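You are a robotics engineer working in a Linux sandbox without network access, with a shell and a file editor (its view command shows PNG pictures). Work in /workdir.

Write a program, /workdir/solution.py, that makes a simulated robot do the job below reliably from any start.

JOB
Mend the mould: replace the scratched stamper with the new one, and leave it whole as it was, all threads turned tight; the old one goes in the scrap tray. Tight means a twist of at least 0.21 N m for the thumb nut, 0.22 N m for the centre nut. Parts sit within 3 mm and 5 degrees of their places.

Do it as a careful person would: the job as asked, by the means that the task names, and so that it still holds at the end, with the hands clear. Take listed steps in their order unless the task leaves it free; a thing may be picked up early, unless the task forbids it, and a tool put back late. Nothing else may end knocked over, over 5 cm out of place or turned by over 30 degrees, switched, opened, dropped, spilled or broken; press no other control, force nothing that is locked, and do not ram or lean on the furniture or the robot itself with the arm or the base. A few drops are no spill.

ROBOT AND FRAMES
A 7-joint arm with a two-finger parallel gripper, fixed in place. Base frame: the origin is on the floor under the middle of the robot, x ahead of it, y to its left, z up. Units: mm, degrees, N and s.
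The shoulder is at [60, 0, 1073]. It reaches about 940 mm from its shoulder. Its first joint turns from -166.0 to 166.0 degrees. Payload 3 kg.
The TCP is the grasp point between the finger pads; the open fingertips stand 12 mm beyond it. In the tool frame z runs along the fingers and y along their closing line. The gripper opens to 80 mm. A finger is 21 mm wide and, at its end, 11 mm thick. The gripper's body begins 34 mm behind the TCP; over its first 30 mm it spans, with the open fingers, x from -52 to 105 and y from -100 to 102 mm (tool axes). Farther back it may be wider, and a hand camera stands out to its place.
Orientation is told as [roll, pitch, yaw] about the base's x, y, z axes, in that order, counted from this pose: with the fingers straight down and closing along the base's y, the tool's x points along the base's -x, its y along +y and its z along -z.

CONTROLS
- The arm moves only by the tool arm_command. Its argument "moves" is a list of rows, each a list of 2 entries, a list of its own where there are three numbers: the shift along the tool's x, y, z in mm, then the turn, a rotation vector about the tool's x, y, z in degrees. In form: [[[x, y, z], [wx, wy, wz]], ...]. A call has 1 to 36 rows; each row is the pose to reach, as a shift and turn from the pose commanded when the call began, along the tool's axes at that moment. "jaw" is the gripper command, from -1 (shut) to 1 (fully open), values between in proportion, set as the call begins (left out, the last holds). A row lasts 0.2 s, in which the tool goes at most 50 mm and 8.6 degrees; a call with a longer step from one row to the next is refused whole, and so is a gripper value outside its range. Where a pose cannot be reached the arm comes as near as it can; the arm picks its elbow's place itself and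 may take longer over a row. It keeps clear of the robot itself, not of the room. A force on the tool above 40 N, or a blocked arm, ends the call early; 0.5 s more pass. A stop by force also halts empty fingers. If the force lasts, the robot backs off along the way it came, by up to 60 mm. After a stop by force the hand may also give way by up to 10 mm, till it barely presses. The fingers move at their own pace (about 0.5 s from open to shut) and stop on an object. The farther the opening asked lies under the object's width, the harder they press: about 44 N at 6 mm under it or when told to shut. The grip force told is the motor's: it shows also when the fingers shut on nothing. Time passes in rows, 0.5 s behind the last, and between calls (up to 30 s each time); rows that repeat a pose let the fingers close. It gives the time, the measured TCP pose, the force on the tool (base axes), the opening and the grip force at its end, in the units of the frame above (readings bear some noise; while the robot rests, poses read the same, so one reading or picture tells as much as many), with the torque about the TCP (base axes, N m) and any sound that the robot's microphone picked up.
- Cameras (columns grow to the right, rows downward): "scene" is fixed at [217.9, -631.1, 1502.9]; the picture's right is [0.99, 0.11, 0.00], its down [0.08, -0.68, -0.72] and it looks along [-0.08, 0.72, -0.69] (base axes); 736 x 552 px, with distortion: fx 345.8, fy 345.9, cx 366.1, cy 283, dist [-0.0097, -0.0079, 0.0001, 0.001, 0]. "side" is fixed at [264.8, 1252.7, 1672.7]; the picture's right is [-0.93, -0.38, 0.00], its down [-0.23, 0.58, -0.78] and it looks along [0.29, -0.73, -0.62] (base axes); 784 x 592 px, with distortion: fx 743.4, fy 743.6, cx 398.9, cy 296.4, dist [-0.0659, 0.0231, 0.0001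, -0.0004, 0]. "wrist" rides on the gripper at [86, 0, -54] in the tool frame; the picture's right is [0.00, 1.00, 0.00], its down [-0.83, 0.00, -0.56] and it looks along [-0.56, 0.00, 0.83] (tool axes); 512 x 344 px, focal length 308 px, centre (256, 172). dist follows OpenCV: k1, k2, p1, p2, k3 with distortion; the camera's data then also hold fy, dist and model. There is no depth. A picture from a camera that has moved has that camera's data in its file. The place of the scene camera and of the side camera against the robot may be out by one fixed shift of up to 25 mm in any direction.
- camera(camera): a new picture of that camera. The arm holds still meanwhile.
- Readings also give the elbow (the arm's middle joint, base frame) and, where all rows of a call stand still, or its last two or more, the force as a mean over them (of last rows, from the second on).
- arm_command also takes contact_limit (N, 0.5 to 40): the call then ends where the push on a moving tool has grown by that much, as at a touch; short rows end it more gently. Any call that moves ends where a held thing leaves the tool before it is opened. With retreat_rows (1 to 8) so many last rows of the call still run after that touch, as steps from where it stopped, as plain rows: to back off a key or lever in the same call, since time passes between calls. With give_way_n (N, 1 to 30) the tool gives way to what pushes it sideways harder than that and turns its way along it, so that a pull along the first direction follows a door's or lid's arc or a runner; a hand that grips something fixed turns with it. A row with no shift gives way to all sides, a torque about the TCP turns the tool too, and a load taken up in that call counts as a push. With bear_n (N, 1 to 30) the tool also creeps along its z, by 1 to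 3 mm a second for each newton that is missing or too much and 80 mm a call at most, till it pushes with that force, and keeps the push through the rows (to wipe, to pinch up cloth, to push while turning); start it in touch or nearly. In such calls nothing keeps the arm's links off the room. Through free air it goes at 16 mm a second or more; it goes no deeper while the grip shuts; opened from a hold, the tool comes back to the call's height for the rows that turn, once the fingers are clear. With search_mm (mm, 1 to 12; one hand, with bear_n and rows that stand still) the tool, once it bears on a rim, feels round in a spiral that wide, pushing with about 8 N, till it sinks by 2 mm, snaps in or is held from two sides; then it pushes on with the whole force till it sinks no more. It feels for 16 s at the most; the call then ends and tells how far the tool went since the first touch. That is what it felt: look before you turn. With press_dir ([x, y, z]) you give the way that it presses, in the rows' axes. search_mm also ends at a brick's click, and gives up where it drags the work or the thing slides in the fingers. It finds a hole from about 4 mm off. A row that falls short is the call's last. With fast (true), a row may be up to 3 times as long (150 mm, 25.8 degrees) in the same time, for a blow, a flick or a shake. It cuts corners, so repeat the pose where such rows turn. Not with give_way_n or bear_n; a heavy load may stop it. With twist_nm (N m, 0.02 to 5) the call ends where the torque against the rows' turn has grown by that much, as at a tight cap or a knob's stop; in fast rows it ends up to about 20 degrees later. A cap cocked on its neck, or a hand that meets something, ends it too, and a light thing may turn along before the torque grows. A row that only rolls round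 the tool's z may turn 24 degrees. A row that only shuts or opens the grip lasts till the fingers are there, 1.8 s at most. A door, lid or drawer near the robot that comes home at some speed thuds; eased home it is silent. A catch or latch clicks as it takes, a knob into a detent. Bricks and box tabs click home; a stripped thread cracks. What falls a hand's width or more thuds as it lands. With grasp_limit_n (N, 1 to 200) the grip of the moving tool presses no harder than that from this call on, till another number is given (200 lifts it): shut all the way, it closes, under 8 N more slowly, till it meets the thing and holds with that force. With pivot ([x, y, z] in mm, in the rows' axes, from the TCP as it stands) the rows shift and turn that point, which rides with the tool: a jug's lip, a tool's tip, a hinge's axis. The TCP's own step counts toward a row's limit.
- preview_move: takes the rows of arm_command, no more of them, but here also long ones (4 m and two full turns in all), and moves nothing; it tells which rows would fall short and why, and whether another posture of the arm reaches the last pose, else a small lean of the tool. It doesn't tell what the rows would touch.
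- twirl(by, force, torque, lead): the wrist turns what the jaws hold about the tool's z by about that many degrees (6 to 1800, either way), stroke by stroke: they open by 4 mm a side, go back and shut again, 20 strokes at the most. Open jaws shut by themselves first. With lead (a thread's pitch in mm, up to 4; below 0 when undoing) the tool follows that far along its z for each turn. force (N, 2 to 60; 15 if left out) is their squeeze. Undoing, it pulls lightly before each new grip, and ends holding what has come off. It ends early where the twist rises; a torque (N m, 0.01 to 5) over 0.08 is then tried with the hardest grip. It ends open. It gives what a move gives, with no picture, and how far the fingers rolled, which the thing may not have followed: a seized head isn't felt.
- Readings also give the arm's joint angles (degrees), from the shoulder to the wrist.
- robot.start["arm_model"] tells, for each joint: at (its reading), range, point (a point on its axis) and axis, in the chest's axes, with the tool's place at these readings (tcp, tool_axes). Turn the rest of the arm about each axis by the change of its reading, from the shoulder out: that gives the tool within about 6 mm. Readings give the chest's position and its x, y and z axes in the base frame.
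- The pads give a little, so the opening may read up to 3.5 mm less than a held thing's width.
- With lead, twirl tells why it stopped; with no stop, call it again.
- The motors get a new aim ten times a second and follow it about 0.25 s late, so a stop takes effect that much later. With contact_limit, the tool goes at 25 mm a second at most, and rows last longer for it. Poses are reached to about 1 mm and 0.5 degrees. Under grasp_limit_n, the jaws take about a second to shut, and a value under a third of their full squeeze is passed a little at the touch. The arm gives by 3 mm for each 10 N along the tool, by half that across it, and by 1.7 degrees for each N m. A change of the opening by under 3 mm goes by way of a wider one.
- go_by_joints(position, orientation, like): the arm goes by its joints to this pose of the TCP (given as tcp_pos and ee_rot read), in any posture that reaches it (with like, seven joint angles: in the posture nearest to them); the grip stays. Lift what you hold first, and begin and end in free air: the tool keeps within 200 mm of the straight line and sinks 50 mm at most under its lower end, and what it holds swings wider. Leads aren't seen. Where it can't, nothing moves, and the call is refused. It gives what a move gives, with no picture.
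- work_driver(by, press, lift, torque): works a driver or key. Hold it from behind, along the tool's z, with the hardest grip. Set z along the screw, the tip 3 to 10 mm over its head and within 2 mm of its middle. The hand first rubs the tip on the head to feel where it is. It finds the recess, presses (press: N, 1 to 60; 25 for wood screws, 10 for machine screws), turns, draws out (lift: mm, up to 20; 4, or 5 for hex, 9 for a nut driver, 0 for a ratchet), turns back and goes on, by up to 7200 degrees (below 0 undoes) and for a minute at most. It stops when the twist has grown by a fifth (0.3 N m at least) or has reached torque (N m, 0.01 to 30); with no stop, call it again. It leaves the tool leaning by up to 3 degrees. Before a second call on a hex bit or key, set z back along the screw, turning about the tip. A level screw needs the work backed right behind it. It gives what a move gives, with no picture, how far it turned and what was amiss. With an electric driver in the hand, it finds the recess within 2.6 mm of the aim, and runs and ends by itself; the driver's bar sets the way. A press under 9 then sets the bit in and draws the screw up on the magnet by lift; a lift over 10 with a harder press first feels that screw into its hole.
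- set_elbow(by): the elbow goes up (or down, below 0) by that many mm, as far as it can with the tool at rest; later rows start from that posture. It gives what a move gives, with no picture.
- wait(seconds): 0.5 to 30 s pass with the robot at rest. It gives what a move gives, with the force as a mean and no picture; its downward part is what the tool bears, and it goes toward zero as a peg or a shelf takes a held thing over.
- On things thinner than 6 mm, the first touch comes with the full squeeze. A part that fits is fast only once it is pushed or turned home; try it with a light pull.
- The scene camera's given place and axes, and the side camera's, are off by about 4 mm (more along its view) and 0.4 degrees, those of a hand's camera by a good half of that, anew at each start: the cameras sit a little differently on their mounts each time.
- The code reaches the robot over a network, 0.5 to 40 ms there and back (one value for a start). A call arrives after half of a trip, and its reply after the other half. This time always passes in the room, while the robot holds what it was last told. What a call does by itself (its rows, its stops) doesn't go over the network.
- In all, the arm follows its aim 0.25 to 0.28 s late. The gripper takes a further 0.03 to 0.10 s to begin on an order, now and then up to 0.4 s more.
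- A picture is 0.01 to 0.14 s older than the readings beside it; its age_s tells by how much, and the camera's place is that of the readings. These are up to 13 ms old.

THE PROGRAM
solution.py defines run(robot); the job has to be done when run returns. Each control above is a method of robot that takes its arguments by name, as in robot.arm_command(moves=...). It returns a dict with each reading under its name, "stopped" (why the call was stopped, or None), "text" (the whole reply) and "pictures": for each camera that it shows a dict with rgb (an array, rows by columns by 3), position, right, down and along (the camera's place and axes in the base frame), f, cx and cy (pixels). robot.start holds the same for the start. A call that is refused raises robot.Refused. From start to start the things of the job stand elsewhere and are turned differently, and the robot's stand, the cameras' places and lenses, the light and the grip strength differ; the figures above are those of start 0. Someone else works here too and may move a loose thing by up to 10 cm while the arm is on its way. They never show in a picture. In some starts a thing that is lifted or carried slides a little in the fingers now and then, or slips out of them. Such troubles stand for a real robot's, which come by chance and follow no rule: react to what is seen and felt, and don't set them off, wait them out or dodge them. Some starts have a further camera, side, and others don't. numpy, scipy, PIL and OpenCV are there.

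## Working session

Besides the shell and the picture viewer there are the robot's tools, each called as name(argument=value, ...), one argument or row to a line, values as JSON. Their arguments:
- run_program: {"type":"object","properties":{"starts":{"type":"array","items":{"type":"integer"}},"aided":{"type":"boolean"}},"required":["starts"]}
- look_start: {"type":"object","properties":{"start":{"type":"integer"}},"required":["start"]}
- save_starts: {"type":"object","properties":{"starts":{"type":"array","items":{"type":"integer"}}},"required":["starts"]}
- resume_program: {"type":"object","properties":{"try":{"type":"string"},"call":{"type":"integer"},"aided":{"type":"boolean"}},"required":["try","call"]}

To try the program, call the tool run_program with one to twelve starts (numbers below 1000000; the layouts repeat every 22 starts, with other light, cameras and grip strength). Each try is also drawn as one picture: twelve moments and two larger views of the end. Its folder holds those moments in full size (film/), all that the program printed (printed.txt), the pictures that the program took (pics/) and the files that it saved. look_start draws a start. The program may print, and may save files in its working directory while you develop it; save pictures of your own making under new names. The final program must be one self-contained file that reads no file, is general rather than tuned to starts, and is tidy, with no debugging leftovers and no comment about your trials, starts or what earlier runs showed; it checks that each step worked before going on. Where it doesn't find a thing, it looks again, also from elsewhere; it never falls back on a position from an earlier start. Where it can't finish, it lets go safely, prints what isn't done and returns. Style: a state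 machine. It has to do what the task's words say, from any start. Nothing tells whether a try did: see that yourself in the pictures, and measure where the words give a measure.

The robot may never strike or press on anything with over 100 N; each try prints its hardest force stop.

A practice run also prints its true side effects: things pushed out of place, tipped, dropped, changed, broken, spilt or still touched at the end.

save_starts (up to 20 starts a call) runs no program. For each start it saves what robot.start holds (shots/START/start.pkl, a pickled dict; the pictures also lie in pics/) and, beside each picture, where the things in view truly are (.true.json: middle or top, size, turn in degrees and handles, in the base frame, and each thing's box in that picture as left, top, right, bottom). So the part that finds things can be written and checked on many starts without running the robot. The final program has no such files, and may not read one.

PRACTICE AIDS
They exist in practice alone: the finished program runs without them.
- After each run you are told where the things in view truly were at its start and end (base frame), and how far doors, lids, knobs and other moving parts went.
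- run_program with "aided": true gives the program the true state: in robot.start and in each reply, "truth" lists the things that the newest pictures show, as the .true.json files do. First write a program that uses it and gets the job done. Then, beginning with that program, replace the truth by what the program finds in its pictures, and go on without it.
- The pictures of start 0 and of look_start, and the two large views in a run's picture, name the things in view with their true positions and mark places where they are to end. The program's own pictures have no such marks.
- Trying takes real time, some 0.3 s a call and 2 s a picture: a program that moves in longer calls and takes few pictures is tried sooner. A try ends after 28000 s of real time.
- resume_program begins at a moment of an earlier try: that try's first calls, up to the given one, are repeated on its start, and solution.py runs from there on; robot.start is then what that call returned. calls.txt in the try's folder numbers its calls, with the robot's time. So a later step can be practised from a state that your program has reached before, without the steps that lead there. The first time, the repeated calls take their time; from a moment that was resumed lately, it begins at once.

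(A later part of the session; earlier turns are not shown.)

```bash
cd /workdir; sed -n 372,492p solution.py
```

```text
    width: float        # between the fingers
    grip_at: float      # the TCP's height over its middle
    seen_from: float    # the camera's distance for a close look

    def __post_init__(self):
        self.radius = max(tube[1] for tube in self.tubes)
        self.small = self.radius < 30.0
        self.squeeze = FIRM if self.small else HARDEST
        self.surface, self.hull = self.points(1.2), self.points(8.0)

    def points(self, step):
        return np.vstack([circle(r, int(6.3 * r / step) + 1, z) for bore, radius, bottom, top in self.tubes
                          for r in np.linspace(bore, radius, int((radius - bore) / step) + 2)
                          for z in np.linspace(bottom, top, 2 + int((top - bottom) / step) * (r == radius))])


STUD_CIRCLE, STUD_RADIUS, STUD_TOP, CENTRE_STUD_TOP = 104.0, 4.0, 31.0, 25.0    # over the mould's face
STUD_ANGLES = (0.0, 120.0, 240.0)
STUDS = [STUD_CIRCLE * direction(angle) for angle in STUD_ANGLES]
MOULD_RADIUS, MOULD_HEIGHT, BOSS_RADIUS, BOSS_TOP = 118.0, 40.0, 9.5, 10.0
RING_INNER, RING_OUTER = 87.95, 117.0
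RING_MIDDLE = (RING_INNER + RING_OUTER) / 2
TRAY_SIZE, TRAY_RIM, TRAY_FLOOR = (235.0, 225.0), 22.0, 4.0
PITCH, THREAD_LENGTH = 1.25, 7.5
HEAD_BOTTOM = -4.0      # where a thumb nut's head ends and its collar begins

THUMB_NUT = Kind("thumb nut", 16.0, [(4.2, 15.0, -8.0, 8.0)],
                 Shape(top_rims(4.3, 14.95, 8.0) + bottom_rims(4.3, 14.95, HEAD_BOTTOM)[:1]
                       + [(radius, -8.0, -1, 0, (0, 0)) for radius in (4.3, 8.7)],
                       body_spots("brass", 12.0, -2.0, 6.0)), 30.0, 5.5, 150.0)
CENTRE_NUT = Kind("centre nut", 16.0, [(4.2, 19.0, -8.0, 8.0)],
                  Shape(top_rims(4.3, 19.0, 8.0) + bottom_rims(4.3, 19.0, -8.0),
                        body_spots("steel", 14.0, 0.0, 8.0)), 38.0, 5.5, 150.0)
WASHER = Kind("washer", 8.0, [(4.5, 12.0, -4.0, 4.0)],
              Shape(top_rims(4.5, 11.95, 4.0) + bottom_rims(4.5, 11.95, -4.0),
                    body_spots("black", 9.0, -2.0, 2.0)), 24.0, 10.0, 150.0)
STAMPER = Kind("stamper", 13.0, [(16.0, 94.0, -6.5, -5.5), (10.3, 16.0, -6.5, 6.5)],
               Shape([(94.05, -5.5, 1, 0, (0, 0))] + top_rims(10.35, 15.95, 6.5, bevel=0.4),
                     [("steel", np.vstack([circle(45.0, 8, -5.5), circle(84.0, 24, -5.5)]))]), 32.0, 8.0, 260.0)
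RING = Kind("clamp ring", 10.0, [(RING_INNER, RING_OUTER, -5.0, 5.0)],
            Shape(ring_rims(4.9, 1) + ring_rims(-4.9, -1), [("blue", circle(RING_MIDDLE, 36, 5.0))]),
            RING_OUTER - RING_INNER, 8.5, 330.0)
HUB = Shape(top_rims(10.35, 15.95, 6.5, bevel=0.4), STAMPER.shape.spots)    # what is seen of a held stamper
COLLAR = Shape([(8.7, -7.6, -1, 1, (0, 0))], [])    # the thumb nut's foot
HOLE_RIMS = [(4.5, 5.0, 1, 0, stud) for stud in STUDS]
HOLES = Shape(HOLE_RIMS, [])
HOLED_RING = Shape(ring_rims(4.9, 1) + ring_rims(-4.9, -1) + HOLE_RIMS, RING.shape.spots)

SEATS = {STAMPER: 6.5, RING: 6.0, WASHER: 15.0, THUMB_NUT: 27.0, CENTRE_NUT: 21.0}     # over the face
WHOLE_MOULD = Shape(
    ring_rims(10.9, 1) + ring_rims(1.0, -1)[1:] + top_rims(4.2, 18.95, 29.0)
    + [rim for stud in STUDS for rim in top_rims(4.2, 14.95, 34.9, stud)],
    [("blue", np.vstack([circle(RING_MIDDLE, 3, 11.0) @ turn_z(a) for a in range(25, 100, 14)])),
     ("brass", np.vstack([circle(9.0, 6, 33.0, stud) for stud in STUDS]))])
MOULD_FROM_AFAR = Shape(ring_rims(11.0, 1) + top_rims(4.2, 19.0, 29.0)[:1],
                        [("blue", circle(RING_MIDDLE, 36, 11.0)), ("steel", circle(60.0, 12, 1.0))])


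class Stage(Enum):
    MOUNTED = "still on the mould"
    LOOSE = "not at its place"
    PARKED = "lying on the bench"
    FITTED = "at its place"
    TIGHT = "turned tight"
    SCRAPPED = "in the scrap tray"


@dataclass(eq=False)
class Part:
    name: str
    kind: Kind
    seat: np.ndarray        # its middle when it is on the mould
    pos: np.ndarray         # where it was last known to be
    rot: np.ndarray
    stage: Stage = Stage.MOUNTED
    flat: bool = True       # known to lie level at that height
    lost: bool = False      # it has fallen and not been seen since

    def surface(self):
        return self.pos + self.kind.surface @ self.rot.T

# ---------------------------------------------------------------- seeing

@lru_cache(maxsize=None)
def hand_points(width, step=4.0):
    """Points on the lower side of the hand in the tool frame: (fingertips, the rest)."""
    def sheet(xs, ys, z, step):
        x, y = np.meshgrid(*[np.linspace(lo, hi, int((hi - lo) / step) + 2) for lo, hi in (xs, ys)])
        half = np.stack([x.ravel(), y.ravel(), np.full(x.size, z)], axis=1)
        return np.vstack([half, half * [1, -1, 1]])

    inner = width / 2
    tips = [sheet((-10.5, 10.5), (inner, inner + out), z, step) for out, z in ((11, 12), (13, 3), (14, -6))]
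    rest = [sheet((-11, 11), (inner + 14, inner + out), z, 2 * step) for out, z in ((21, -14), (28, -24))]
    rest += [sheet((x, x), (0, np.interp(x, (-54, -36, 36, 108), (45, 102, 102, 22))),
                   np.interp(x, (-54, -24, 24, 108), (-40, -34, -34, -44)), 2 * step)
             for x in np.linspace(-54, 108, 19)]
    rest += [sheet((-48, 48), (0, 48), -105, 2 * step)]
    return np.vstack(tips), np.vstack(rest)


def ramp(value, start, end):
    return np.clip((value - start) / (end - start), 0.0, 1.0)


class View:
    """A picture with its camera, as maps of edges and of the parts' colours.

    bench is the bench top's (brightness, warmth), against which colours are told; hand is the
    tool's (position, rotation, opening) for a picture from the wrist.
    """

    def __init__(self, picture, bench, pos=None, axes=None, hand=None):
        self.picture, self.hand = picture, hand
        self.pos = np.array(picture["position"], float) if pos is None else pos
        self.axes = np.array([picture[k] for k in ("right", "down", "along")]).T if axes is None else axes
        self.focus = np.array([picture["f"], picture.get("fy", picture["f"])])
        self.middle = np.array([picture["cx"], picture["cy"]]) - 0.5
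        self.lens = np.r_[picture.get("dist", []), np.zeros(5)][:5]
        rgb = picture["rgb"].astype(np.float32)
        self.tone = cv2.GaussianBlur(np.sqrt(rgb), (0, 0), 0.7)
```

```bash
cd /workdir; sed -n 760,1180p solution.py
```

```text
    scores = [sum(agreement([view], MOULD_FROM_AFAR, pos, np.eye(3), 2.0) ** 2 for view in views) for pos in found]
    guesses = []
    for k in np.argsort(scores)[::-1]:
        if scores[k] > 0.1 and all(apart(found[k], other) > 120.0 for other in guesses):
            guesses.append(found[k])
    return guesses


class Eye:
    """The wrist camera, whose seat on the hand is measured against the mould."""

    def __init__(self, robot, arm):
        self.robot, self.arm = robot, arm
        self.bench = (120.0, -0.11)
        picture = robot.start["pictures"].get("wrist") or robot.camera(camera="wrist")["pictures"]["wrist"]
        start = View(picture, self.bench)
        self.offset = arm.rot.T @ (start.pos - arm.pos)
        self.axes = Rotation.from_matrix(arm.rot.T @ start.axes).as_matrix()

    def view(self, picture, hand):
        pos, rot, _ = hand
        return View(picture, self.bench, pos + rot @ self.offset, rot @ self.axes, hand)

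    def again(self, views):
        return [self.view(view.picture, view.hand) for view in views]

    def shoot(self):
        picture = self.robot.camera(camera="wrist")["pictures"]["wrist"]
        return self.view(picture, (self.arm.pos, self.arm.rot, self.arm.width))

    def learn_bench(self, view, places):
        """Takes the bench's colour from places of which most are bare."""
        pixels = view.project(places)[view.colour_at("bench", places)[1] > 0]
        light, warmth = view.read(view.light, pixels), view.read(view.warmth, pixels)
        alike = (abs(warmth - self.bench[1]) < 0.25) & (abs(np.log(light / self.bench[0])) < 0.6)
        if alike.sum() > 10:
            self.bench = (float(np.median(light[alike])), float(np.median(warmth[alike])))

    def aim(self, target, rot, distance):
        """Where the TCP has to be for a target to lie in the middle over the fingers."""
        ray = self.axes @ [0.0, np.sin(np.radians(-7.0)), np.cos(np.radians(-7.0))]
        return target - rot @ (distance * ray + self.offset)

    def calibrate(self, views, pos, rot):
        """Fits the camera's seat and the mould's pose together, and gives the latter."""
        starts = [find_pose([view], WHOLE_MOULD, pos, rot, (14, 14, 10), (1, 1, 2))[:2] for view in views]

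        def poses(x):
            """The mould's pose as each view's uncorrected camera would see it."""
            found = []
            for view, error in zip(views, x[10:].reshape(-1, 6)):
                shift = view.hand[1] @ x[:3] + error[:3]
                back = turn(view.hand[1] @ x[3:6] + error[3:]).T
                found.append((view.pos + back @ (pos + x[6:9] - view.pos - shift), back @ turn_z(x[9]) @ rot))
            return found

        def misfit(x):
            return np.concatenate([x / spread] + [np.r_[(p - p0) / 0.5, turn_vector(r0.T @ r) / 0.5]
                                                  for (p, r), (p0, r0) in zip(poses(x), starts)])

        spread = np.r_[[3.0] * 3, [0.5] * 3, [10.0] * 3, 3.0, ([0.4] * 3 + [0.12] * 3) * len(views)]
        rough = least_squares(misfit, np.zeros(len(spread)), loss="soft_l1", max_nfev=15).x
        rough[10:] = 0.0
        x = rough + fit_edges(views, WHOLE_MOULD, lambda x: poses(rough + x), spread)
        self.offset, self.axes = self.offset + x[:3], turn(x[3:6]) @ self.axes
        return pos + x[6:9], turn_z(x[9]) @ rot

# ---------------------------------------------------------------- the bench

WORK_RANGE = (340.0, 860.0)     # level distances from the shoulder at which things are handled


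def disc(radius):
    return cv2.getStructuringElement(cv2.MORPH_ELLIPSE, (2 * radius + 1, 2 * radius + 1))


def blobs(mask, least):
    """The connected areas of a mask that have at least so many cells, the largest first."""
    _, labels, stats, _ = cv2.connectedComponentsWithStats(mask.astype(np.uint8))
    areas = stats[1:, cv2.CC_STAT_AREA]
    return [labels == k + 1 for k in np.argsort(-areas) if areas[k] >= least]


def filled(mask):
    """The convex hull of a mask."""
    hull = np.zeros(mask.shape, np.uint8)
    if mask.any():
        cv2.fillConvexPoly(hull, cv2.convexHull(np.argwhere(mask)[:, ::-1].astype(np.int32)), 1)
    return hull > 0


def grown(mask, cells):
    return cv2.dilate(mask.astype(np.uint8), disc(cells)) > 0


class Map:
    """Square cells over the bench."""

    def __init__(self, centre, half, cell):
        self.cell, self.places = cell, grid(centre, half, cell)
        self.shape = self.places.shape[:2]

    def index(self, points):
        cells = np.round((points[..., :2] - self.places[0, 0, :2]) / self.cell)
        cells = np.clip(cells, 0, self.shape[0] - 1).astype(np.intp)
        return cells[..., 0], cells[..., 1]

    def depth_within(self, mask):
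        return self.cell * cv2.distanceTransform(np.pad(mask, 1).astype(np.uint8), cv2.DIST_L2, 5)[1:-1, 1:-1]

    def box(self, mask):
        """The smallest rectangle round a mask: its middle, its angle and its sides."""
        middle, sides, angle = cv2.minAreaRect(self.places[mask][:, :2].astype(np.float32))
        return np.array([*middle, self.places[0, 0, 2]]), angle, np.array(sides) + self.cell


class Relief:
    """The heights of all that stands on the bench, against which poses of the hand are checked."""

    def __init__(self, cells, heights, blocked):
        self.cells, self.heights, self.blocked = cells, heights, blocked
        self.near, self.wide = cv2.dilate(heights, disc(1)), cv2.dilate(heights, disc(5))

    def gap(self, points, wide=True):
        return (points[..., 2] - (self.wide if wide else self.near)[self.cells.index(points)]).min(-1)

    def afloat(self, points, stray=3):
        """How high a thing's points are over what lies under them, leaving out a stray percentage."""
        return np.percentile(points[:, 2] - self.heights[self.cells.index(points)], stray)

    def admits(self, pos, rot, opening):
        """Whether the hand can be at a pose, with its fingertips close to things."""
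        tips, rest = hand_points(opening)
        return (reachable(pos, rot) and self.gap(pos + tips @ rot.T, wide=False) > 0.6
                and self.gap(pos + rest @ rot.T) > 4.0 and not self.is_blocked(pos, rot))

    def is_blocked(self, pos, rot):
        return any(apart(pos, p) < 10.0 and np.trace(r.T @ rot) > 2.6 for p, r in self.blocked)


class Bench:
    """What is known of the bench: where it is bare, and what stands on it."""

    def __init__(self, face, rot):
        self.face, self.rot = face, rot
        self.level = face[2] - MOULD_HEIGHT
        self.coarse = Map(at_height(face, self.level), 800.0, 4.0)
        self.fine = Map(at_height(face, self.level), 800.0, 1.5)
        self.steepness = np.zeros(self.coarse.shape)    # of the best view so far
        self.looks = {name: np.zeros(self.coarse.shape, bool) for name in ("bench", "red", "paper", "steel")}
        self.ever_bare = np.zeros(self.coarse.shape, bool)
        self.fixed = np.full(self.fine.shape, self.level, np.float32)
        self.taken = np.zeros(self.coarse.shape, bool)
        self.tray = None
        self.blocked = deque(maxlen=3)      # the latest poses that the hand did not get to
        self.stand(face, MOULD_RADIUS + 5.0, self.level + 14.0)
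        self.stand(face, MOULD_RADIUS, face[2])
        self.stand(face, BOSS_RADIUS, face[2] + BOSS_TOP)
        self.stand(face, STUD_RADIUS, face[2] + CENTRE_STUD_TOP)
        for stud in STUDS:
            self.stand(face + rot @ stud, STUD_RADIUS, face[2] + STUD_TOP)

    def stand(self, centre, radius, top):
        inside = apart(self.fine.places, centre) <= radius
        self.fixed[inside] = np.maximum(self.fixed[inside], top)

    def note(self, view):
        """Takes a picture into the map, where it looks down more steeply than the others."""
        places = self.coarse.places
        steepness = (view.pos[2] - self.level) / norm(places - view.pos)
        bare, seen = view.colour_at("bench", places)
        self.ever_bare |= bare > 0.5
        better = (seen > 0) & (steepness > np.maximum(self.steepness, 0.5))
        self.steepness[better] = steepness[better]
        for name, mask in self.looks.items():
            mask[better] = view.colour_at(name, places[better])[0] > 0.5

    def bare(self):
        """The bare bench top that is joined to the mould."""
        mask = cv2.morphologyEx(self.looks["bench"].astype(np.uint8), cv2.MORPH_CLOSE, disc(1))
        mask = cv2.morphologyEx(mask, cv2.MORPH_OPEN, disc(3)) > 0
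        joined = mask | (apart(self.coarse.places, self.face) < MOULD_RADIUS + 40.0)
        return mask & blobs(joined, 1)[0]

    def top(self):
        """The bench top with what stands on it."""
        return filled(self.bare())

    def strike_out(self, place):
        """Notes that nothing is to be put at a place."""
        self.taken[self.coarse.index(place)] = True

    def renew(self, view, centre):
        """Notes what has come to lie round a place since the bench was mapped."""
        places = self.coarse.places
        bare, seen = view.colour_at("bench", places)
        things = cv2.morphologyEx((bare < 0.2).astype(np.uint8), cv2.MORPH_OPEN, disc(1)) > 0
        near = (seen > 0) & (apart(places, centre) < 210.0)
        self.taken[near] = (things & self.bare())[near]

    def unseen_place(self, tried):
        """The middle of the largest patch within reach where the bench may go on unseen."""
        places = self.coarse.places
        out = apart(places, SHOULDER)
        things = grown(self.looks["red"] | self.looks["steel"], 1) & grown(self.bare(), 40)
        wanted = grown(self.bare() | things, 2) & (self.steepness == 0)
        wanted &= (out > WORK_RANGE[0]) & (out < WORK_RANGE[1] + 40.0) & (apart(places, self.face) < 680.0)
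        for place in tried:
            wanted &= apart(places, place) > 110.0
        amount = cv2.blur(wanted.astype(np.float32), (61, 61), borderType=cv2.BORDER_CONSTANT) * 61 ** 2 * wanted
        return places[np.unravel_index(amount.argmax(), amount.shape)] if amount.max() > 30 else None

    def add_fixtures(self, stamper):
        """Enters the mould's lugs and nipples, and paper cards as wedges that lean away from it.

        The new stamper is no fixture: the bench under it counts as bare.
        """
        places, off_mould = self.coarse.places, apart(self.coarse.places, self.face)
        loose = self.looks["red"] | (apart(places, stamper.pos) < stamper.kind.radius + 12.0)
        fittings = ~self.ever_bare & ~loose & (self.steepness > 0) & (off_mould < MOULD_RADIUS + 34.0)
        fittings = cv2.morphologyEx(fittings.astype(np.uint8), cv2.MORPH_OPEN, disc(2)) > 0
        heights = np.where(fittings & (off_mould > MOULD_RADIUS + 8.0), 20.0, 0.0)
        paper = self.looks["paper"] & ~loose & (off_mould > MOULD_RADIUS + 12.0)
        paper = cv2.morphologyEx(paper.astype(np.uint8), cv2.MORPH_CLOSE, disc(4))
        for card in blobs(cv2.morphologyEx(paper, cv2.MORPH_OPEN, disc(3)), 500):
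            area = filled(card)
            foot = places[area][off_mould[area].argsort()[:20]].mean(0)
            back = at_height(foot - self.face, 0.0) / apart(foot, self.face)
            wedge = np.clip(1.8 * ((places - foot) @ back + 6.0), 0.0, 280.0)
            heights = np.maximum(heights, wedge * grown(area, 2))
        self.fixed = np.maximum(self.fixed, self.level + heights[self.coarse.index(self.fine.places)],
                                dtype=np.float32)
        self.looks["bench"] |= apart(places, stamper.pos) < stamper.kind.radius + 6.0

    def on_card(self, places):
        return (self.fixed[self.fine.index(places)] > self.level + 35.0) & (apart(places, self.face) > MOULD_RADIUS)

    def bears(self, part):
        """Whether a part lies flat on the bench top itself."""
        return part.flat and abs(part.pos[2] - part.kind.height / 2 - self.level) < 2.0

    def open_places(self, places, margin):
        """Those of some places that lie on or near the bench top, in reach and off the card."""
        return places[grown(self.top(), int(margin / self.coarse.cell))[self.coarse.index(places)]
                      & ~self.on_card(places) & (apart(places, SHOULDER) < WORK_RANGE[1] + 80.0)]

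    def in_mould(self, points):
        """How deep points lie in the mould's body."""
        return np.minimum(MOULD_RADIUS - apart(points, self.face), self.face[2] - points[:, 2])

    def in_tray(self, places):
        """How far places lie inside of the tray's outline."""
        middle, angle, sides = self.tray
        return (sides / 2 - abs((places - middle) @ turn_z(angle))[..., :2]).min(-1)

    def relief(self, parts):
        heights = self.fixed.copy()
        if self.tray:
            cells = self.fine.index(grid(self.tray[0], 180.0, 1.0))
            inside = self.in_tray(self.fine.places[cells])
            tray = np.select([inside > 12.0, inside > -6.0], [TRAY_FLOOR, TRAY_RIM], 0.0)
            heights[cells] = np.maximum(heights[cells], self.level + tray)
        for part in parts:
            points = part.surface()
            np.maximum.at(heights, self.fine.index(points), points[:, 2].astype(np.float32))
        return Relief(self.fine, heights, self.blocked)

    def room(self, parts, kept_free=()):
        """For each cell, how far it is to the nearest thing, and to the bench's edge."""
        places, inside = self.coarse.places, self.coarse.depth_within(self.top())
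        taken = (~self.bare() | (self.fixed[self.fine.index(places)] > self.level + 1.0)) & (inside > 20.0)
        taken |= grown(self.taken, 1)
        if self.tray:
            taken |= self.in_tray(places) > 0.0
        for part in parts:
            off = apart(places, part.pos)
            taken |= (off < part.kind.radius) & ((off > RING_INNER) | (part.kind is not RING))
        for centre, radius in kept_free:
            taken |= apart(places, centre) < radius
        return self.coarse.depth_within(~taken), inside

# ---------------------------------------------------------------- getting about

LONGEST_JOB = 5400.0    # s


@dataclass
class Load:
    """A held part, with its pose in the tool frame."""
    part: Part
    pos: np.ndarray
    rot: np.ndarray


class Site:
    """The robot at its bench: all that is known, and the ways between poses."""

    def __init__(self, robot):
        self.robot = robot
        self.arm = Arm(robot)
        self.eye = Eye(robot, self.arm)
        self.bench = None
        self.parts = []
        self.load = None

    def lying(self, but=None):
        held = self.load and self.load.part
        return [part for part in self.parts if part not in (but, held) and not part.lost]

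    def relief(self, but=None):
        return self.bench.relief(self.lying(but))

    def load_pose(self):
        return self.arm.pos + self.arm.rot @ self.load.pos, self.arm.rot @ self.load.rot

    def lowest(self, relief, pos, rot, margin=None):
        """The least height of the TCP at which the hand and its load pass over everything.

        A wide load gets more room, since it may tip in the fingers.
        """
        if not relief:
            return -np.inf
        margin = margin or 10.0 + (0.17 * self.load.part.kind.radius if self.load else 0.0)
        points = list(hand_points(round(self.arm.width), 8.0))
        if self.load:
            points.append(self.load.pos + self.load.part.kind.hull @ self.load.rot.T)
        points = pos + np.vstack(points) @ rot.T
        return pos[2] + margin - min(relief.gap(points), points[:, 2].min() - self.bench.level - 18.0)

    def travel(self, pos, rot):
        """Goes to a pose, or as low over it as is safe; if the arm winds up on the way, it unwinds."""
        try:
            self.pass_over(pos, rot)
        except OutOfReach:
            if self.bench:
                self.bench.blocked.append((pos, rot))
                self.unwind()
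            raise

    def unwind(self):
        """Rises, sets the tool upright, and goes by the joints to the posture of the start."""
        arm, high = self.arm, self.bench.face[2] + 180.0
        for _ in range(12):
            with suppress(OutOfReach):
                arm.rise(high - 5.0, speed=60.0)
        if arm.pos[2] > high - 60.0:
            with suppress(OutOfReach):
                arm.move(arm.pos, tool_rotation(bearing(arm.pos)))
            with suppress(self.robot.Refused):
                arm.go_home()

    def pass_over(self, pos, rot):
        """Goes toward a pose, keeping above what is on the way."""
        arm = self.arm
        speed = 120.0 if self.load else 180.0
        relief = self.bench and self.relief()
        arm.rise(self.lowest(relief, arm.pos, arm.rot), speed=60.0)
        pos = at_height(pos, max(pos[2], self.lowest(relief, pos, rot)))
        line, angle = arm.line(pos, rot)
        shares = np.r_[0.0, arm.shares(max(norm(pos - arm.pos) / (speed * ROW_TIME), angle / MAX_TURN))]
        drawn_in = np.array([excess_reach(*line(t)) for t in shares]) * (shares > 0.0) * (shares < 1.0)

        def way(t):
            place, turned = line(t)
            return place - np.interp(t, shares, drawn_in) * direction(bearing(place)), turned

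        heights, rows = np.array([way(t)[0][2] for t in shares]), np.arange(len(shares))
        if self.load:
            heights = np.minimum(heights, np.maximum(heights[0] - 15.0 * rows, heights[-1] - 15.0 * rows[::-1]))
        for k in rows[:-1]:
            need = max(self.lowest(relief, *way(t)) for t in np.linspace(shares[k], shares[k + 1], 4))
            heights = np.maximum(heights, need - 15.0 * np.maximum(abs(rows - k) - 1, 0))
        arm.rise(heights[0], speed=speed)
        arm.run([(at_height(way(t)[0], z), way(t)[1]) for t, z in zip(shares[1:], heights[1:])])
        if arm.pos[2] > pos[2] + 1.0:
            arm.move(pos, rot, speed)

    def look(self, target, distance, yaw=None, lean=0.0):
        """Takes a picture of a place, from the pose nearest to the one asked that the arm can take."""
        if self.arm.reading["time"] > LONGEST_JOB:
            raise GiveUp("the job is taking too long")
        yaw = bearing(target) if yaw is None else yaw
        relief = self.bench and self.relief()
        options = [(abs(swing) / 25.0 + abs(tip) / 8.0 + more / 40.0, yaw + swing, lean + tip, distance + more)
                   for swing in range(-180, 180, 20) for tip in range(-48, 49, 8) for more in (0, 60, 140)
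                   if -32.0 <= lean + tip <= 40.0]
        for _, yaw, lean, distance in sorted(options):
            rot = tool_rotation(yaw, lean)
            pos = self.eye.aim(target, rot, distance)
            if (reachable(pos, rot, 20.0) and apart(pos, SHOULDER) > 300.0
                    and self.lowest(relief, pos, rot) <= pos[2] and not (relief and relief.is_blocked(pos, rot))):
                self.travel(pos, rot)
                return self.shoot()
        raise Trouble("a place cannot be looked at")

    def shoot(self):
        view = self.eye.shoot()
        if self.load and self.load.part.kind.small:
            pos, rot = self.load_pose()
            view.mask(pos + 1.3 * self.load.part.kind.hull @ rot.T)
        return view


# ---------------------------------------------------------------- finding things

SURE, WELL_SEEN, SEEN = 0.72, 0.66, 0.52    # agreements between a shape and its pictures


@dataclass
class Sighting:
    """A part's pose as some pictures show it."""
    views: list
    pos: np.ndarray
    rot: np.ndarray
    score: float
    flat: bool


class Scout:
    """Finds the things of the job with the cameras."""
```

```bash
cd /workdir; awk '$2>560 && $2<700' runs/033_start100/calls.txt | head -80; ls runs/033_start100/pics | sed -n 1,12p; cat mos.py | head -40
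```

```text
299 562.8 s arm_command
300 564.5 s arm_command
301 565.7 s arm_command
302 567.2 s arm_command
303 568.4 s arm_command
304 571.5 s arm_command
305 573.3 s arm_command
306 574.0 s arm_command
307 577.2 s arm_command
308 577.9 s arm_command
309 579.7 s arm_command
310 580.8 s arm_command
311 584.0 s arm_command
312 585.3 s arm_command
313 586.1 s arm_command
314 589.2 s arm_command
315 590.0 s arm_command
316 591.7 s arm_command
317 592.9 s arm_command
318 596.0 s arm_command
319 597.4 s arm_command
320 598.1 s arm_command
321 601.3 s arm_command
322 602.1 s arm_command
323 604.0 s arm_command
324 607.2 s arm_command
325 608.9 s arm_command
326 609.7 s arm_command
327 612.8 s arm_command
328 613.6 s arm_command
329 615.3 s arm_command
330 618.5 s arm_command
331 620.3 s arm_command
332 621.0 s arm_command
333 624.2 s arm_command
334 624.9 s arm_command
335 626.7 s arm_command
336 629.8 s arm_command
337 631.0 s arm_command
338 632.3 s arm_command
339 633.2 s arm_command
340 636.4 s arm_command
341 637.1 s arm_command
342 638.7 s arm_command
343 641.8 s arm_command
344 643.1 s arm_command
345 644.5 s arm_command
346 645.2 s arm_command
347 648.4 s arm_command
348 649.1 s arm_command
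349 650.9 s arm_command
350 654.1 s arm_command
351 656.0 s arm_command
352 657.2 s arm_command
353 657.2 s camera
354 660.9 s arm_command
355 662.2 s arm_command
356 664.2 s arm_command
357 668.1 s arm_command
358 668.1 s camera
359 670.7 s arm_command
360 670.7 s camera
361 673.6 s arm_command
362 673.6 s camera
363 686.5 s arm_command
364 686.5 s camera
365 688.8 s arm_command
366 688.9 s camera
000_scene.json
000_scene.png
000_side.json
000_side.png
000_wrist.json
000_wrist.png
003_wrist.json
003_wrist.png
005_wrist.json
005_wrist.png
008_wrist.json
008_wrist.png
import cv2,numpy as np,glob,sys
# mos.py run idx,idx,.. cols scale [crop x0 y0 x1 y1]
run=sorted(glob.glob('runs/*'))[-1] if sys.argv[1]=='-' else glob.glob(f'runs/{sys.argv[1]}*')[0]
fs=sorted(glob.glob(run+'/pics/*wrist.png'),key=lambda f:int(f.split('/')[-1].split('_')[0]))
idx=eval(sys.argv[2]); cols=int(sys.argv[3]); sc=float(sys.argv[4])
ims=[]
for i in idx:
    im=cv2.imread(fs[i])
    if len(sys.argv)>5: x0,y0,x1,y1=map(int,sys.argv[5:9]); im=im[y0:y1,x0:x1]
    im=cv2.resize(im,None,fx=sc,fy=sc,interpolation=cv2.INTER_CUBIC if sc>1 else cv2.INTER_AREA)
    cv2.putText(im,f'{i%len(fs)}',(4,16),0,0.55,(0,255,255),1); ims.append(im)
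while len(ims)%cols: ims.append(ims[0]*0)
cv2.imwrite('/tmp/a.png',np.vstack([np.hstack(ims[r:r+cols]) for r in range(0,len(ims),cols)])); print(len(fs))
```

```bash
cd /workdir; sed -n 1180,1680p solution.py
```

```text
    def __init__(self, site):
        self.site = site
        self.doubted = []   # the places of doubtful finds that have been acted on

    def mould_places(self):
        """Places where the mould may be: by the fixed cameras, then by looking round."""
        site = self.site
        pictures = site.robot.start["pictures"]
        yield from mould_guesses([View(picture, site.eye.bench) for picture in pictures.values()])[:2]
        out, height, ahead = apart(site.arm.pos, SHOULDER), site.arm.pos[2], bearing(site.arm.pos)
        for swing in (0.0, 35.0, 70.0, 0.0, -35.0, -70.0):
            pos = at_height(SHOULDER + max(out, 420.0) * direction(ahead + swing), height)
            site.travel(pos, tool_rotation(ahead + swing))
            scene = site.robot.camera(camera="scene")["pictures"]["scene"]
            yield from mould_guesses([site.eye.shoot(), View(scene, site.eye.bench)])[:1]

    def find_mould(self):
        """Finds the mould, and measures it and the camera's seat from all sides."""
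        site = self.site
        for guess in self.mould_places():
            view = site.look(guess + 20.0 * UP, 380.0)
            pos, _ = search_pose([view], MOULD_FROM_AFAR, guess, np.eye(3), (80, 80, 80), (0, 0, 0))
            pos, rot, score = find_pose([view], WHOLE_MOULD, pos, np.eye(3), (12, 12, 20), (0, 0, 60))
            if score > WELL_SEEN:
                break
        else:
            raise GiveUp("the mould was not found")
        site.eye.learn_bench(view, pos + circle(MOULD_RADIUS + 55.0, 90, -MOULD_HEIGHT))
        views = [view] + [site.look(pos + 10.0 * UP, 225.0, bearing(pos) + swing, lean) for swing, lean in (
            (0, 28), (-80, 24), (-80, -26), (30, -10), (95, -26), (95, 24), (175, 0))]
        pos, rot = site.eye.calibrate(site.eye.again(views), pos, rot)
        views = site.eye.again(views)
        if np.median([agreement([view], WHOLE_MOULD, pos, rot) for view in views]) < WELL_SEEN:
            raise Trouble("the mould could not be measured")
        return pos, rot, views

    def survey(self, views):
        """Looks over the bench within reach, and finds the new stamper on it."""
        site, bench, tried = self.site, self.site.bench, []
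        for view in views:
            bench.note(view)
        while len(tried) < 10 and (place := bench.unseen_place(tried)) is not None:
            tried.append(place)
            views.append(site.look(place, 420.0, lean=-4.0))
            bench.note(views[-1])
        places = bench.open_places(bench.coarse.places, 20.0)
        places = places[apart(places, bench.face) > MOULD_RADIUS + STAMPER.radius - 15.0] + STAMPER.height / 2 * UP
        guesses = [guess for view in views for guess in best_places([view], STAMPER.shape, places, 1, 0.0, 2.0)]
        if not guesses:
            raise Trouble("the new stamper was not seen")
        return max(guesses, key=lambda guess: guess[1])[0]

    def find_tray(self):
        """Measures the scrap tray by its outline; it is looked for anew each time."""
        site, bench = self.site, self.site.bench
        if bench.tray:
            guesses = [bench.tray[0]]
        else:
            guesses = [bench.coarse.box(blob)[0] for blob in blobs(bench.looks["red"], 300)[:2]]
        for guess in guesses + self.bench_places(bench.face):
            for distance in (400.0, 440.0, 480.0):
                view = site.look(guess, distance, lean=-8.0)
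                cells = Map(guess, 320.0, 2.0)
                foot, rim = (view.colour_at("red", cells.places + z * UP)[0] > 0.5 for z in (2.0, TRAY_RIM))
                found = blobs(foot | rim, 1000)
                if not found:
                    break
                guess, angle, sides = cells.box(found[0] & filled(foot) & filled(rim))
                if abs(np.sort(sides) - np.sort(TRAY_SIZE)).max() < 16.0:
                    bench.tray = (guess, angle, sides)
                    return
        raise GiveUp("the scrap tray was not found")

    def bench_places(self, centre):
        """Places from which the whole bench is seen, the nearest to a centre first."""
        bench = self.site.bench
        places = bench.open_places(grid(at_height(centre, bench.level), 800.0, 200.0), 60.0)
        return list(places[apart(places, centre).argsort()])

    def locate(self, part):
        """Finds where a loose part lies now: where it was left, else anywhere on the bench.

        Other things look much like the washers and the centre nut, so for these a doubtful
        find counts only when the whole bench shows no better one.
        """
        site, kind = self.site, part.kind
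        if part.flat:
            view = site.look(part.pos, kind.seen_from, lean=0.0 if kind.small else -10.0)
            pos, _, score = find_pose([view], kind.shape, part.pos, part.rot, (10, 10, 0), (0, 0, 0))
            if score > WELL_SEEN:
                return self.settle(part, Sighting([view], pos, part.rot, score, True))
        part.flat = False
        start = at_height(part.pos, site.bench.level + 20.0)
        looks = [(start, 0.0), (start, 150.0)] + [(place, 0.0) for place in self.bench_places(start)[1:]]
        looks += [(site.bench.face, swing) for swing in (-90.0, 30.0, 150.0)]
        tried, finds = [], []
        for place, swing in looks:
            view = site.look(place, 300.0 if kind.small else 400.0, bearing(place) + swing, -10.0)
            for guess in self.guesses(part, view):
                if sum(apart(guess, other) < kind.radius for other in tried) < 2:
                    tried.append(guess)
                    if found := self.examine(part, guess, tool_yaw(view.hand[1])):
                        if found.score > (SURE if kind in (WASHER, CENTRE_NUT) else SEEN):
                            return self.settle(part, found)
                        finds.append(found)
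        if not finds:
            raise GiveUp(f"the {part.name} was not found")
        best = max(finds, key=lambda found: found.score - apart(found.pos, start) / 1500.0
                   - 0.15 * sum(apart(found.pos, other) < kind.radius for other in self.doubted))
        self.doubted.append(best.pos)
        return self.settle(part, best)

    def twins_at(self, part, pos):
        """The other parts that look like a part and lie under or over a place."""
        alike = (part.kind, STAMPER) if part.kind is CENTRE_NUT else (part.kind,)
        return [other for other in self.site.lying(part)
                if other.kind in alike and apart(other.pos, pos) < 0.7 * part.kind.radius]

    def is_other(self, part, pos):
        """Whether what is seen at a place is a twin of the part, and not the part lying on it."""
        return any(pos[2] - twin.pos[2] < (25.0 if twin.kind is part.kind and twin.stage is not Stage.PARKED
                                           else 0.6 * part.kind.height) for twin in self.twins_at(part, pos))

    def guesses(self, part, view):
        """Places in a picture that look like a part, lying level or not."""
        bench, kind = self.site.bench, part.kind
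        places = bench.open_places(grid(at_height(view.hand[0], 0.0), 420.0, 3.0 if kind.small else 6.0), 60.0)
        if kind.small:
            places[:, 2] = self.site.relief(part).wide[bench.fine.index(places)] + kind.height / 2
            places = np.vstack([places[places[:, 2] < bench.face[2] + 60.0], part.seat])
        else:
            close = places[apart(places, bench.face) < MOULD_RADIUS + kind.radius]
            places = np.vstack([places + (bench.level + kind.height / 2) * UP]
                               + [close + (bench.level + z) * UP for z in (26.0, 46.0, 62.0, 76.0)])
        for other in self.site.lying(part):
            if kind.small and other.kind is kind and other.stage not in (Stage.LOOSE, Stage.PARKED):
                view.mask(other.pos + kind.hull)
        places = places[view.read(view.clear, view.project(places)) > 0]
        found = best_places([view], kind.shape, places, 8, kind.radius, 1.5)
        found = [guess for guess in found if guess[1] > (0.5 if kind.small else 0.25)]
        if kind.small:
            patches = peaks(places, stands_out(view, kind, places), 8, 30.0, 0.55)
            found += [(place, 0.5 * score) for place, score in patches]
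        found = [(pos, score + credit([view], kind, pos)) for pos, score in found if not self.is_other(part, pos)]
        found.sort(key=lambda guess: apart(guess[0], part.pos) / 1500.0 - guess[1]
                   + 0.3 * len(self.twins_at(part, guess[0])))
        return [place for place, _ in found[:3]]

    def examine(self, part, guess, yaw):
        """Looks at a place from two sides for a part in whatever posture."""
        site, kind = self.site, part.kind
        views = [site.look(guess, kind.seen_from + 20.0, yaw + swing, -8.0) for swing in (35.0, -35.0)]
        pos, rot, score = tumbled_pose(views, kind, guess)
        if (kind.small and score + credit(views, kind, pos) > SEEN - 0.1 and abs(rot[2, 2]) < 0.9
                and not self.is_other(part, pos)):
            views += [site.look(pos, kind.seen_from, angle_of(rot[:, 2]) + swing, -12.0) for swing in (90, -90)]
            pos, rot, score = tumbled_pose(views, kind, pos)
        if kind is CENTRE_NUT and rot[:, 2] @ part.rot[:, 2] < 0.0:
            rot = rot @ FINGERS_DOWN    # its two faces look alike, so it is taken to have turned least
        relief, trust = site.relief(part), score + credit(views, kind, pos)
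        if trust < SEEN or self.is_other(part, pos) or not self.can_lie(relief, kind, pos + kind.hull @ rot.T):
            return None
        axis = rot[:, 2]
        rest = aligning(axis, axis[2] * UP if abs(axis[2]) > 0.7 else at_height(axis, 0.0)) @ rot
        hull = pos + kind.hull @ rest.T
        drop = min(relief.afloat(hull), hull[:, 2].min() - site.bench.level, key=abs)
        resting = find_pose(views, kind.shape, pos - drop * UP, rest, (4, 4, 0), (0, 0, 0))
        on_stud = kind.small and apart(pos, part.seat) < 4.0
        if abs(drop) < 6.0 and resting[2] > score - 0.12 and not on_stud:
            return Sighting(views, *resting[:2], trust, rest[2, 2] > 0.9)
        return Sighting(views, pos, rot, trust, False)

    def can_lie(self, relief, kind, hull):
        """Whether a part can be like this: neither in the air, nor on the card, nor sunk in something."""
        bench = self.site.bench
        return (relief.afloat(hull) < (22.0 if kind.small else 45.0) and relief.afloat(hull, 40) > -5.0
                and bench.in_mould(hull).max() < 5.0 and not bench.on_card(hull.mean(0)))

    @staticmethod
    def settle(part, found):
        """Enters a part's pose; the ring's turn is read from its holes."""
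        pos, rot = found.pos, found.rot
        if part.kind is RING:
            rot = rot @ turn_z(angle_of(rot.T @ part.rot[:, 0]))
            turns = rot @ turn_z(np.arange(-60.0, 60.0, 0.5))
            scores = sum(view.match(HOLES, np.tile(pos, (len(turns), 1)), turns, 1.0)[0] for view in found.views)
            free = 0.0 if found.flat else 1.0
            pos, rot = fit_pose(found.views, HOLED_RING, pos, turns[scores.argmax()], (2, 2, 2 * free), (free, free, 2))
        part.pos, part.rot, part.flat, part.lost = pos, rot, found.flat, False

    def is_seated(self, part):
        """Looks whether a part sits at its place on the mould."""
        kind, site = part.kind, self.site
        for swing in (0.0, 70.0):
            view = site.look(part.seat, kind.seen_from, bearing(part.seat) + swing, 8.0 if kind.small else -10.0)
            shift, tilt = ((0.5, 0.5, 12), (0, 0, 0)) if kind.small else ((5, 5, 15), (6, 6, 0))
            pos, rot, score = find_pose([view], kind.shape, part.seat, site.bench.rot, shift, tilt)
            if score > SEEN and apart(pos, part.seat) < 3.5 and abs(pos[2] - part.seat[2]) < 2.4 and tilt_of(rot) < 1.5:
                return True
        return False

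    def is_bare(self, view, spot, part):
        """Whether a picture shows a spot bare enough for a part; if it does not, the map is put right."""
        bench, radius = self.site.bench, part.kind.radius + (8.0 if part.kind.small else 4.0)
        places = grid(spot, radius, 3.0).reshape(-1, 3)
        places = places[(apart(places, spot) < radius) & bench.top()[bench.coarse.index(places)]]
        bare, seen = self.without_parts(view).colour_at("bench", places)
        taken = places[(bare < 0.2) & (seen > 0)]
        if len(taken) < max(25, 0.2 * np.sqrt(seen.sum()) ** 1.5):
            return True
        bench.renew(self.without_parts(self.site.look(spot, 400.0, lean=-18.0)), spot)
        bench.strike_out(taken)
        return False

    def without_parts(self, view):
        """Leaves out of a picture the loose parts, whose places are known."""
        for part in self.site.lying():
            if part.stage in (Stage.LOOSE, Stage.PARKED):
                view.mask(part.pos + part.kind.hull @ part.rot.T)
        return view


# ---------------------------------------------------------------- handling

LEANS = (0.0, 8.0, 14.0, 20.0, -10.0, -20.0, -30.0)
LEAN_RANGE = (-50.0, 27.0)      # at which the hand stays off the bench
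SPARE = 12.0            # how much wider than a part the fingers open
RING_HOLE_OFF = 20.0    # the ring is held this far from a hole, which the camera then sees
GIVE, GIVE_TURN = 0.2, 2.5    # the hand yields by so many mm for each N, and degrees for each N m
ANY_TURN = tuple(sorted(range(-180, 180, 15), key=abs))


def holds(kind, lean, angles=None):
    """The ways to hold a part, as poses of the tool in the part's frame."""
    sag = 12.0 * np.cos(np.radians(lean)) + 10.5 * abs(np.sin(np.radians(lean))) - 12.0
    height = (kind.grip_at + sag) * UP
    if kind is not RING:
        return [(height, tool_rotation(yaw, lean)) for yaw in ANY_TURN]
    return [(RING_MIDDLE * direction(angle) + height, tool_rotation(angle - 90.0 * side, lean)) for side in (1, -1)
            for angle in angles or [hole - side * RING_HOLE_OFF for hole in STUD_ANGLES]]


def strain(pos, rot):
    """How awkward a pose is for the arm."""
    return (abs(tool_roll(pos, rot) - 15.0) / 60.0 + max(0.0, apart(pos, SHOULDER) - 720.0) / 30.0
            + max(0.0, 15.0 - wrist_bend(pos, rot)) / 15.0)


class Handler:
    """Picks parts up and puts them down."""

    def __init__(self, site, scout):
        self.site, self.scout, self.arm = site, scout, site.arm
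        self.kept_free = []

    def can_release(self, relief, kind, hold, pos, rots):
        return any(relief.admits(pos + rot @ hold[0], rot @ hold[1], kind.width + SPARE) for rot in rots)

    def choose_grasp(self, part, goal, rots, leans=LEANS, angles=None):
        """A grasp of a part that also serves at a goal, with the part turned in one of some ways."""
        here, there = self.site.relief(), self.site.relief(part)
        for spare, lift in ((SPARE, 0.0), (SPARE, 1.5), (8.0, 1.5)):
            for lean in leans:
                options = [(part.pos + part.rot @ hold[0] + lift * UP, part.rot @ hold[1], hold)
                           for hold in holds(part.kind, lean, angles)]
                for pos, rot, hold in sorted(options, key=lambda option: strain(*option[:2])):
                    if (here.admits(pos, rot, part.kind.width + spare)
                            and self.can_release(there, part.kind, hold, goal, rots)):
                        return pos, rot, part.kind.width + spare
        return None

    def rough_grasp(self, part):
        """The grasp of a small part, however it lies, in which it can best be turned upright."""
        relief, axis, options = self.site.relief(), part.rot[:, 2], []
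        for yaw in np.r_[np.arange(0.0, 360.0, 7.5), angle_of(axis), angle_of(-axis)]:
            for lean in LEANS + (26.0, -42.0):
                rot = tool_rotation(yaw, lean)
                askew = abs(rot[:, 1] @ axis)
                if askew < (0.2 if abs(axis[2]) > 0.9 else 0.4) and reachable(part.pos, rot, 0.0):
                    upright_at = np.degrees(np.arctan2(-rot[:, 0] @ axis, -rot[:, 2] @ axis))
                    cost = (abs(upright_at - np.clip(upright_at, *LEAN_RANGE)) + 0.2 * abs(upright_at) + 60.0 * askew
                            + strain(part.pos, rot))
                    options += [(cost + lift + 0.1 * aside ** 2, part.pos + lift * UP + aside * rot[:, 0], rot)
                                for lift in np.arange(2.0, 13.0, 1.5) for aside in (0.0, -5.0, 5.0, -8.0, 8.0)]
        options.sort(key=lambda option: option[0])
        for spare in (SPARE, 7.0):
            for _, pos, rot in options:
                if relief.admits(pos, rot, part.kind.width + spare):
                    return pos, rot, part.kind.width + spare
        return None

    def drag_out(self, part):
        """Drags a small part toward open space, with the shut fingertips on top of it."""
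        bench, relief, points = self.site.bench, self.site.relief(part), part.surface()
        top, bottom = points[:, 2].max(), points[:, 2].min()
        level = (abs(relief.heights - bottom) < 6.0) & bench.top()[bench.coarse.index(bench.fine.places)]
        room, axis = bench.fine.depth_within(level), part.rot[:, 2]

        def promise(way):
            """A round part is better dragged along its axis, so that it does not roll away."""
            rooms = room[bench.fine.index(part.pos + np.outer(np.linspace(0.0, 1.0, 9), way))]
            return rooms[-1] + 3.0 * (rooms.min() - rooms[0]) + 0.4 * abs(way @ axis)

        rots = [tool_rotation(yaw, lean) for lean in LEANS + (-42.0,) for yaw in ANY_TURN]
        touches = [(at_height(part.pos, top + 6.0 * abs(rot[2, 0])) - rot @ [-5.0 * np.sign(rot[2, 0]), 0.0, 12.0], rot)
                   for rot in rots]
        touches.sort(key=lambda touch: strain(*touch) + tilt_of(touch[1]) / 5.0)
        for ahead, way in product((0.0, 0.1, 0.2), sorted(circle(45.0, 24), key=promise, reverse=True)[:8]):
            for pos, rot in touches:
                if all(relief.admits(pos + (ahead + share) * way - 2.0 * UP, rot, 0.0) for share in (0, 0.3, 0.6, 1)):
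                    self.drag(pos + ahead * way, rot, way)
                    part.pos, part.flat, part.stage = part.pos + way, False, Stage.LOOSE
                    return
        raise Trouble(f"the {part.name} lies where the fingers cannot get at it")

    def drag(self, pos, rot, way):
        arm = self.arm
        arm.set_jaw(0)
        self.site.travel(pos + 20.0 * UP, rot)
        arm.move(pos + 6.0 * UP, rot, speed=20.0, contact_limit=3.0)
        arm.feel(pos[2] - 4.0, force=3.0, speed=4.0)
        arm.move(arm.pos + way, speed=12.0, pause=8, **arm.bearing_down(7.0))
        arm.rise(arm.pos[2] + 25.0, speed=20.0, contact_limit=10.0)

    def reach_for(self, pos, rot, opening):
        """Brings the open fingers down round a part."""
        arm = self.arm
        if abs(arm.width - opening) > 2.0:
            arm.set_jaw(opening)
        self.site.travel(pos + 20.0 * UP, rot)
        if arm.move(pos + 2.5 * UP, rot, speed=20.0, contact_limit=5.0) or arm.feel(pos[2], speed=5.0):
            if arm.pos[2] > pos[2] + 3.0:
                self.site.bench.blocked.append((pos, rot))
                raise Trouble("the fingers met something on their way down")
            arm.move(arm.pos + 1.5 * UP, speed=20.0)

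    def take(self, part, pos, rot, opening):
        """Grips a part and lifts it clear."""
        self.reach_for(pos, rot, opening)
        self.arm.grip(part.kind.width, part.kind.squeeze)
        self.lift(part)

    def lift(self, part):
        site, arm = self.site, self.arm
        pos, rot = arm.rot.T @ (part.pos - arm.pos), arm.rot.T @ part.rot
        if part.kind is not RING:
            square = rot[:, 2] * [1.0, 0.0, 1.0]
            pos[1], rot = 0.0, aligning(rot[:, 2], square / norm(square)) @ rot
        site.load, part.stage, part.flat = Load(part, pos, rot), Stage.LOOSE, False
        if not self.draw_up():
            raise Trouble(f"the {part.name} does not come free")
        self.measure_load()

    def draw_up(self):
        """Raises the held part clear of everything, easing it where it binds."""
        site, arm = self.site, self.arm
        ring = site.load.part.kind is RING
        clear = site.lowest(site.relief(), arm.pos, arm.rot)
        if ring:
            self.ease(level=False)
            arm.rise(arm.pos[2] + 5.0, speed=10.0, contact_limit=16.0)
            self.ease()
        for _ in range(10):
            if not arm.rise(clear, speed=10.0 if ring else 20.0, contact_limit=5.0 if ring else 8.0):
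                return True
            self.ease()
        return False

    def ease(self, level=True):
        """Gives way to what presses the held part sideways, and levels the ring, which droops."""
        site, arm = self.site, self.arm
        if level and site.load.part.kind is RING:
            self.measure_load()
            arm.move(*self.level_pose(site.load_pose()[0], arm.rot), speed=10.0, bound=True)
        for _ in range(3):
            force, twist = arm.loads()
            if norm(force[:2]) < 0.8 and abs(twist) < 0.08:
                break
            arm.move(arm.pos + GIVE * at_height(force, 0.0), turn_z(GIVE_TURN * twist) @ arm.rot, bound=True)

    def measure_load(self):
        """Sees how the held part sits in the fingers, and gives the picture.

        One picture tells little along the line of sight, so a mere slide is preferred to a turn.
        """
        site, load = self.site, self.site.load
        view = site.shoot()
        close = [site.eye.view(view.picture, (np.zeros(3), np.eye(3), self.arm.width))]
        if load.part.kind is RING:
            pos, rot, score = find_pose(close, HOLED_RING.moved(load.pos, load.rot), np.zeros(3), np.eye(3),
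                                        (7, 2, 7), (6, 6, 4), 0.1)
        else:
            shape = (HUB if load.part.kind is STAMPER else load.part.kind.shape).moved(load.pos, load.rot)
            pos, rot, score = find_pose(close, shape, np.zeros(3), np.eye(3), (2, 0.6, 6), (0, 0, 0), 0.5)
            if score < 0.8:
                turned = find_pose(close, shape, np.zeros(3), np.eye(3), (6, 0.6, 6), (0, 20, 0), 0.5)
                if turned[2] > score + 0.12:
                    pos, rot, score = turned
        if score > 0.4:
            load.pos, load.rot = pos + rot @ load.pos, rot @ load.rot
        return view

    def level_pose(self, goal, rot):
        """The tool's pose, near to a rotation, that has the held part level at a goal."""
        load = self.site.load
        rot = aligning(rot @ load.rot[:, 2]) @ rot
        return goal - rot @ load.pos, rot

    def slants(self):
        """The rotations of the tool to let the held part go in; those that have it more upright first."""
        load, now = self.site.load, self.arm.rot
        level = aligning(now @ load.rot[:, 2]) @ now
        slants = [now] + [level] * bool(-level[2, 2] > np.cos(np.radians(LEAN_RANGE[0])))
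        if load.part.kind.small:
            slants += [tool_rotation(tool_yaw(now), lean) for lean in np.linspace(*LEAN_RANGE, 20)]
        return sorted(slants, key=lambda rot: -(rot @ load.rot)[2, 2])

    def release_in(self, relief, goal, slant, lifts=(0.0, 2.0, 4.0, 7.0)):
        """The handiest pose of the tool, at a slant, to let the held part go at a goal."""
        load, kind = self.site.load, self.site.load.part.kind
        goal = goal - ((kind.hull @ (slant @ load.rot)[2]).min() + kind.height / 2) * UP
        options = [(goal - rot @ load.pos, rot, abs(angle) / 60.0)
                   for angle, rot in zip(ANY_TURN, turn_z(np.array(ANY_TURN)) @ slant)]
        options.sort(key=lambda option: strain(*option[:2]) + option[2])
        return next(((pos + lift * UP, rot) for lift in lifts for pos, rot, _ in options
                     if relief.admits(pos + lift * UP, rot, kind.width + SPARE)), None)

    def release_pose(self, goal):
        relief = self.site.relief()
        for slant in self.slants():
            if pose := self.release_in(relief, goal, slant):
                return pose
        raise Trouble(f"the {self.site.load.part.name} cannot be put down there")

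    def lower(self, pos, rot):
        """Lowers the held part till it rests; true if that is about where it should."""
        arm = self.arm
        if not arm.move(pos + 6.0 * UP, rot, speed=25.0, contact_limit=5.0):
            arm.feel(pos[2] - 5.0, force=2.5)
        if arm.pos[2] > pos[2] + 7.0:
            self.site.bench.blocked.append((pos, rot))
        return arm.pos[2] <= pos[2] + 7.0

    def let_go(self):
        site, arm = self.site, self.arm
        part = site.load.part
        part.pos, part.rot = site.load_pose()
        if part.rot[2, 2] < 0.85:   # it comes to rest between the fingers, so that it does not roll away
            arm.set_jaw(part.kind.width + 5.0)
            arm.move(arm.pos, pause=8)
        arm.set_jaw(part.kind.width + SPARE)
        site.load = None
        arm.rise(arm.pos[2] + 25.0, speed=25.0, contact_limit=10.0)

    def choose_spot(self, part):
        """A bare spot of the bench for a part: roomy, within easy reach and near the mould."""
        bench, kind = self.site.bench, part.kind
        places = bench.coarse.places
        room, inside = bench.room(self.site.lying(part), self.kept_free if kind is not RING else ())
        room, inside, out = room - kind.radius, inside - kind.radius, apart(places, SHOULDER)
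        if kind.small:
            allowed = (room > 14.0) & (inside > 20.0) & (out > WORK_RANGE[0]) & (out < 785.0)
            cost = 8.0 * np.maximum(45.0 - room, 0.0) + 5.0 * np.maximum(85.0 - inside, 0.0)
        else:
            allowed = (room > 4.0) & (inside > -42.0) & (out > WORK_RANGE[0] + 30.0) & (out < 880.0)
            cost = 12.0 * np.maximum(25.0 - room, 0.0) + 6.0 * np.maximum(15.0 - inside, 0.0)
        cost += apart(places, part.pos) + 2.0 * np.maximum(out - 720.0, 0.0) + 2.0 * np.maximum(420.0 - out, 0.0)
        mounted = [replace(other, pos=other.seat, rot=bench.rot) for other in self.site.parts]
        relief = bench.relief(self.site.lying(part) + mounted)
        spots = places[allowed][cost[allowed].argsort()]
        middles = [spot + kind.height / 2 * UP for spot in spots[:3000:3]]
        roomy = (middle for middle in middles if not kind.small or 6 <= sum(
            relief.admits(middle + pos, rot, kind.width + SPARE + 4.0) for pos, rot in holds(kind, 0.0)))
        best = next(roomy, None)
        if best is None and bench.taken.any():
            bench.taken[:] = False
            return self.choose_spot(part)
        if best is None:
            raise GiveUp(f"the bench has no room for the {part.name}")
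        if self.site.load and kind.small:
            relief, slant = self.site.relief(), self.slants()[0]
            best = next((middle for middle in chain([best], roomy)
                         if self.release_in(relief, middle, slant, (5.0,))), best)
        return at_height(best, bench.level)

    def ring_spot(self, ring):
        """Finds a spot for the ring, looks that it is bare, and keeps it free of small parts."""
        for _ in range(4):
            spot = self.choose_spot(ring)
            if self.scout.is_bare(self.site.look(spot, 400.0, lean=-10.0), spot, ring):
                self.kept_free = [(spot, RING.radius + 5.0)]
                return spot
        raise Trouble("no bare spot was found for the ring")

    def park_load(self, spot=None):
        """Puts the held part down on the bench."""
        site, part = self.site, self.site.load.part
        for _ in range(6):
            place = self.choose_spot(part) if spot is None else spot
            goal = place + part.kind.height / 2 * UP
```

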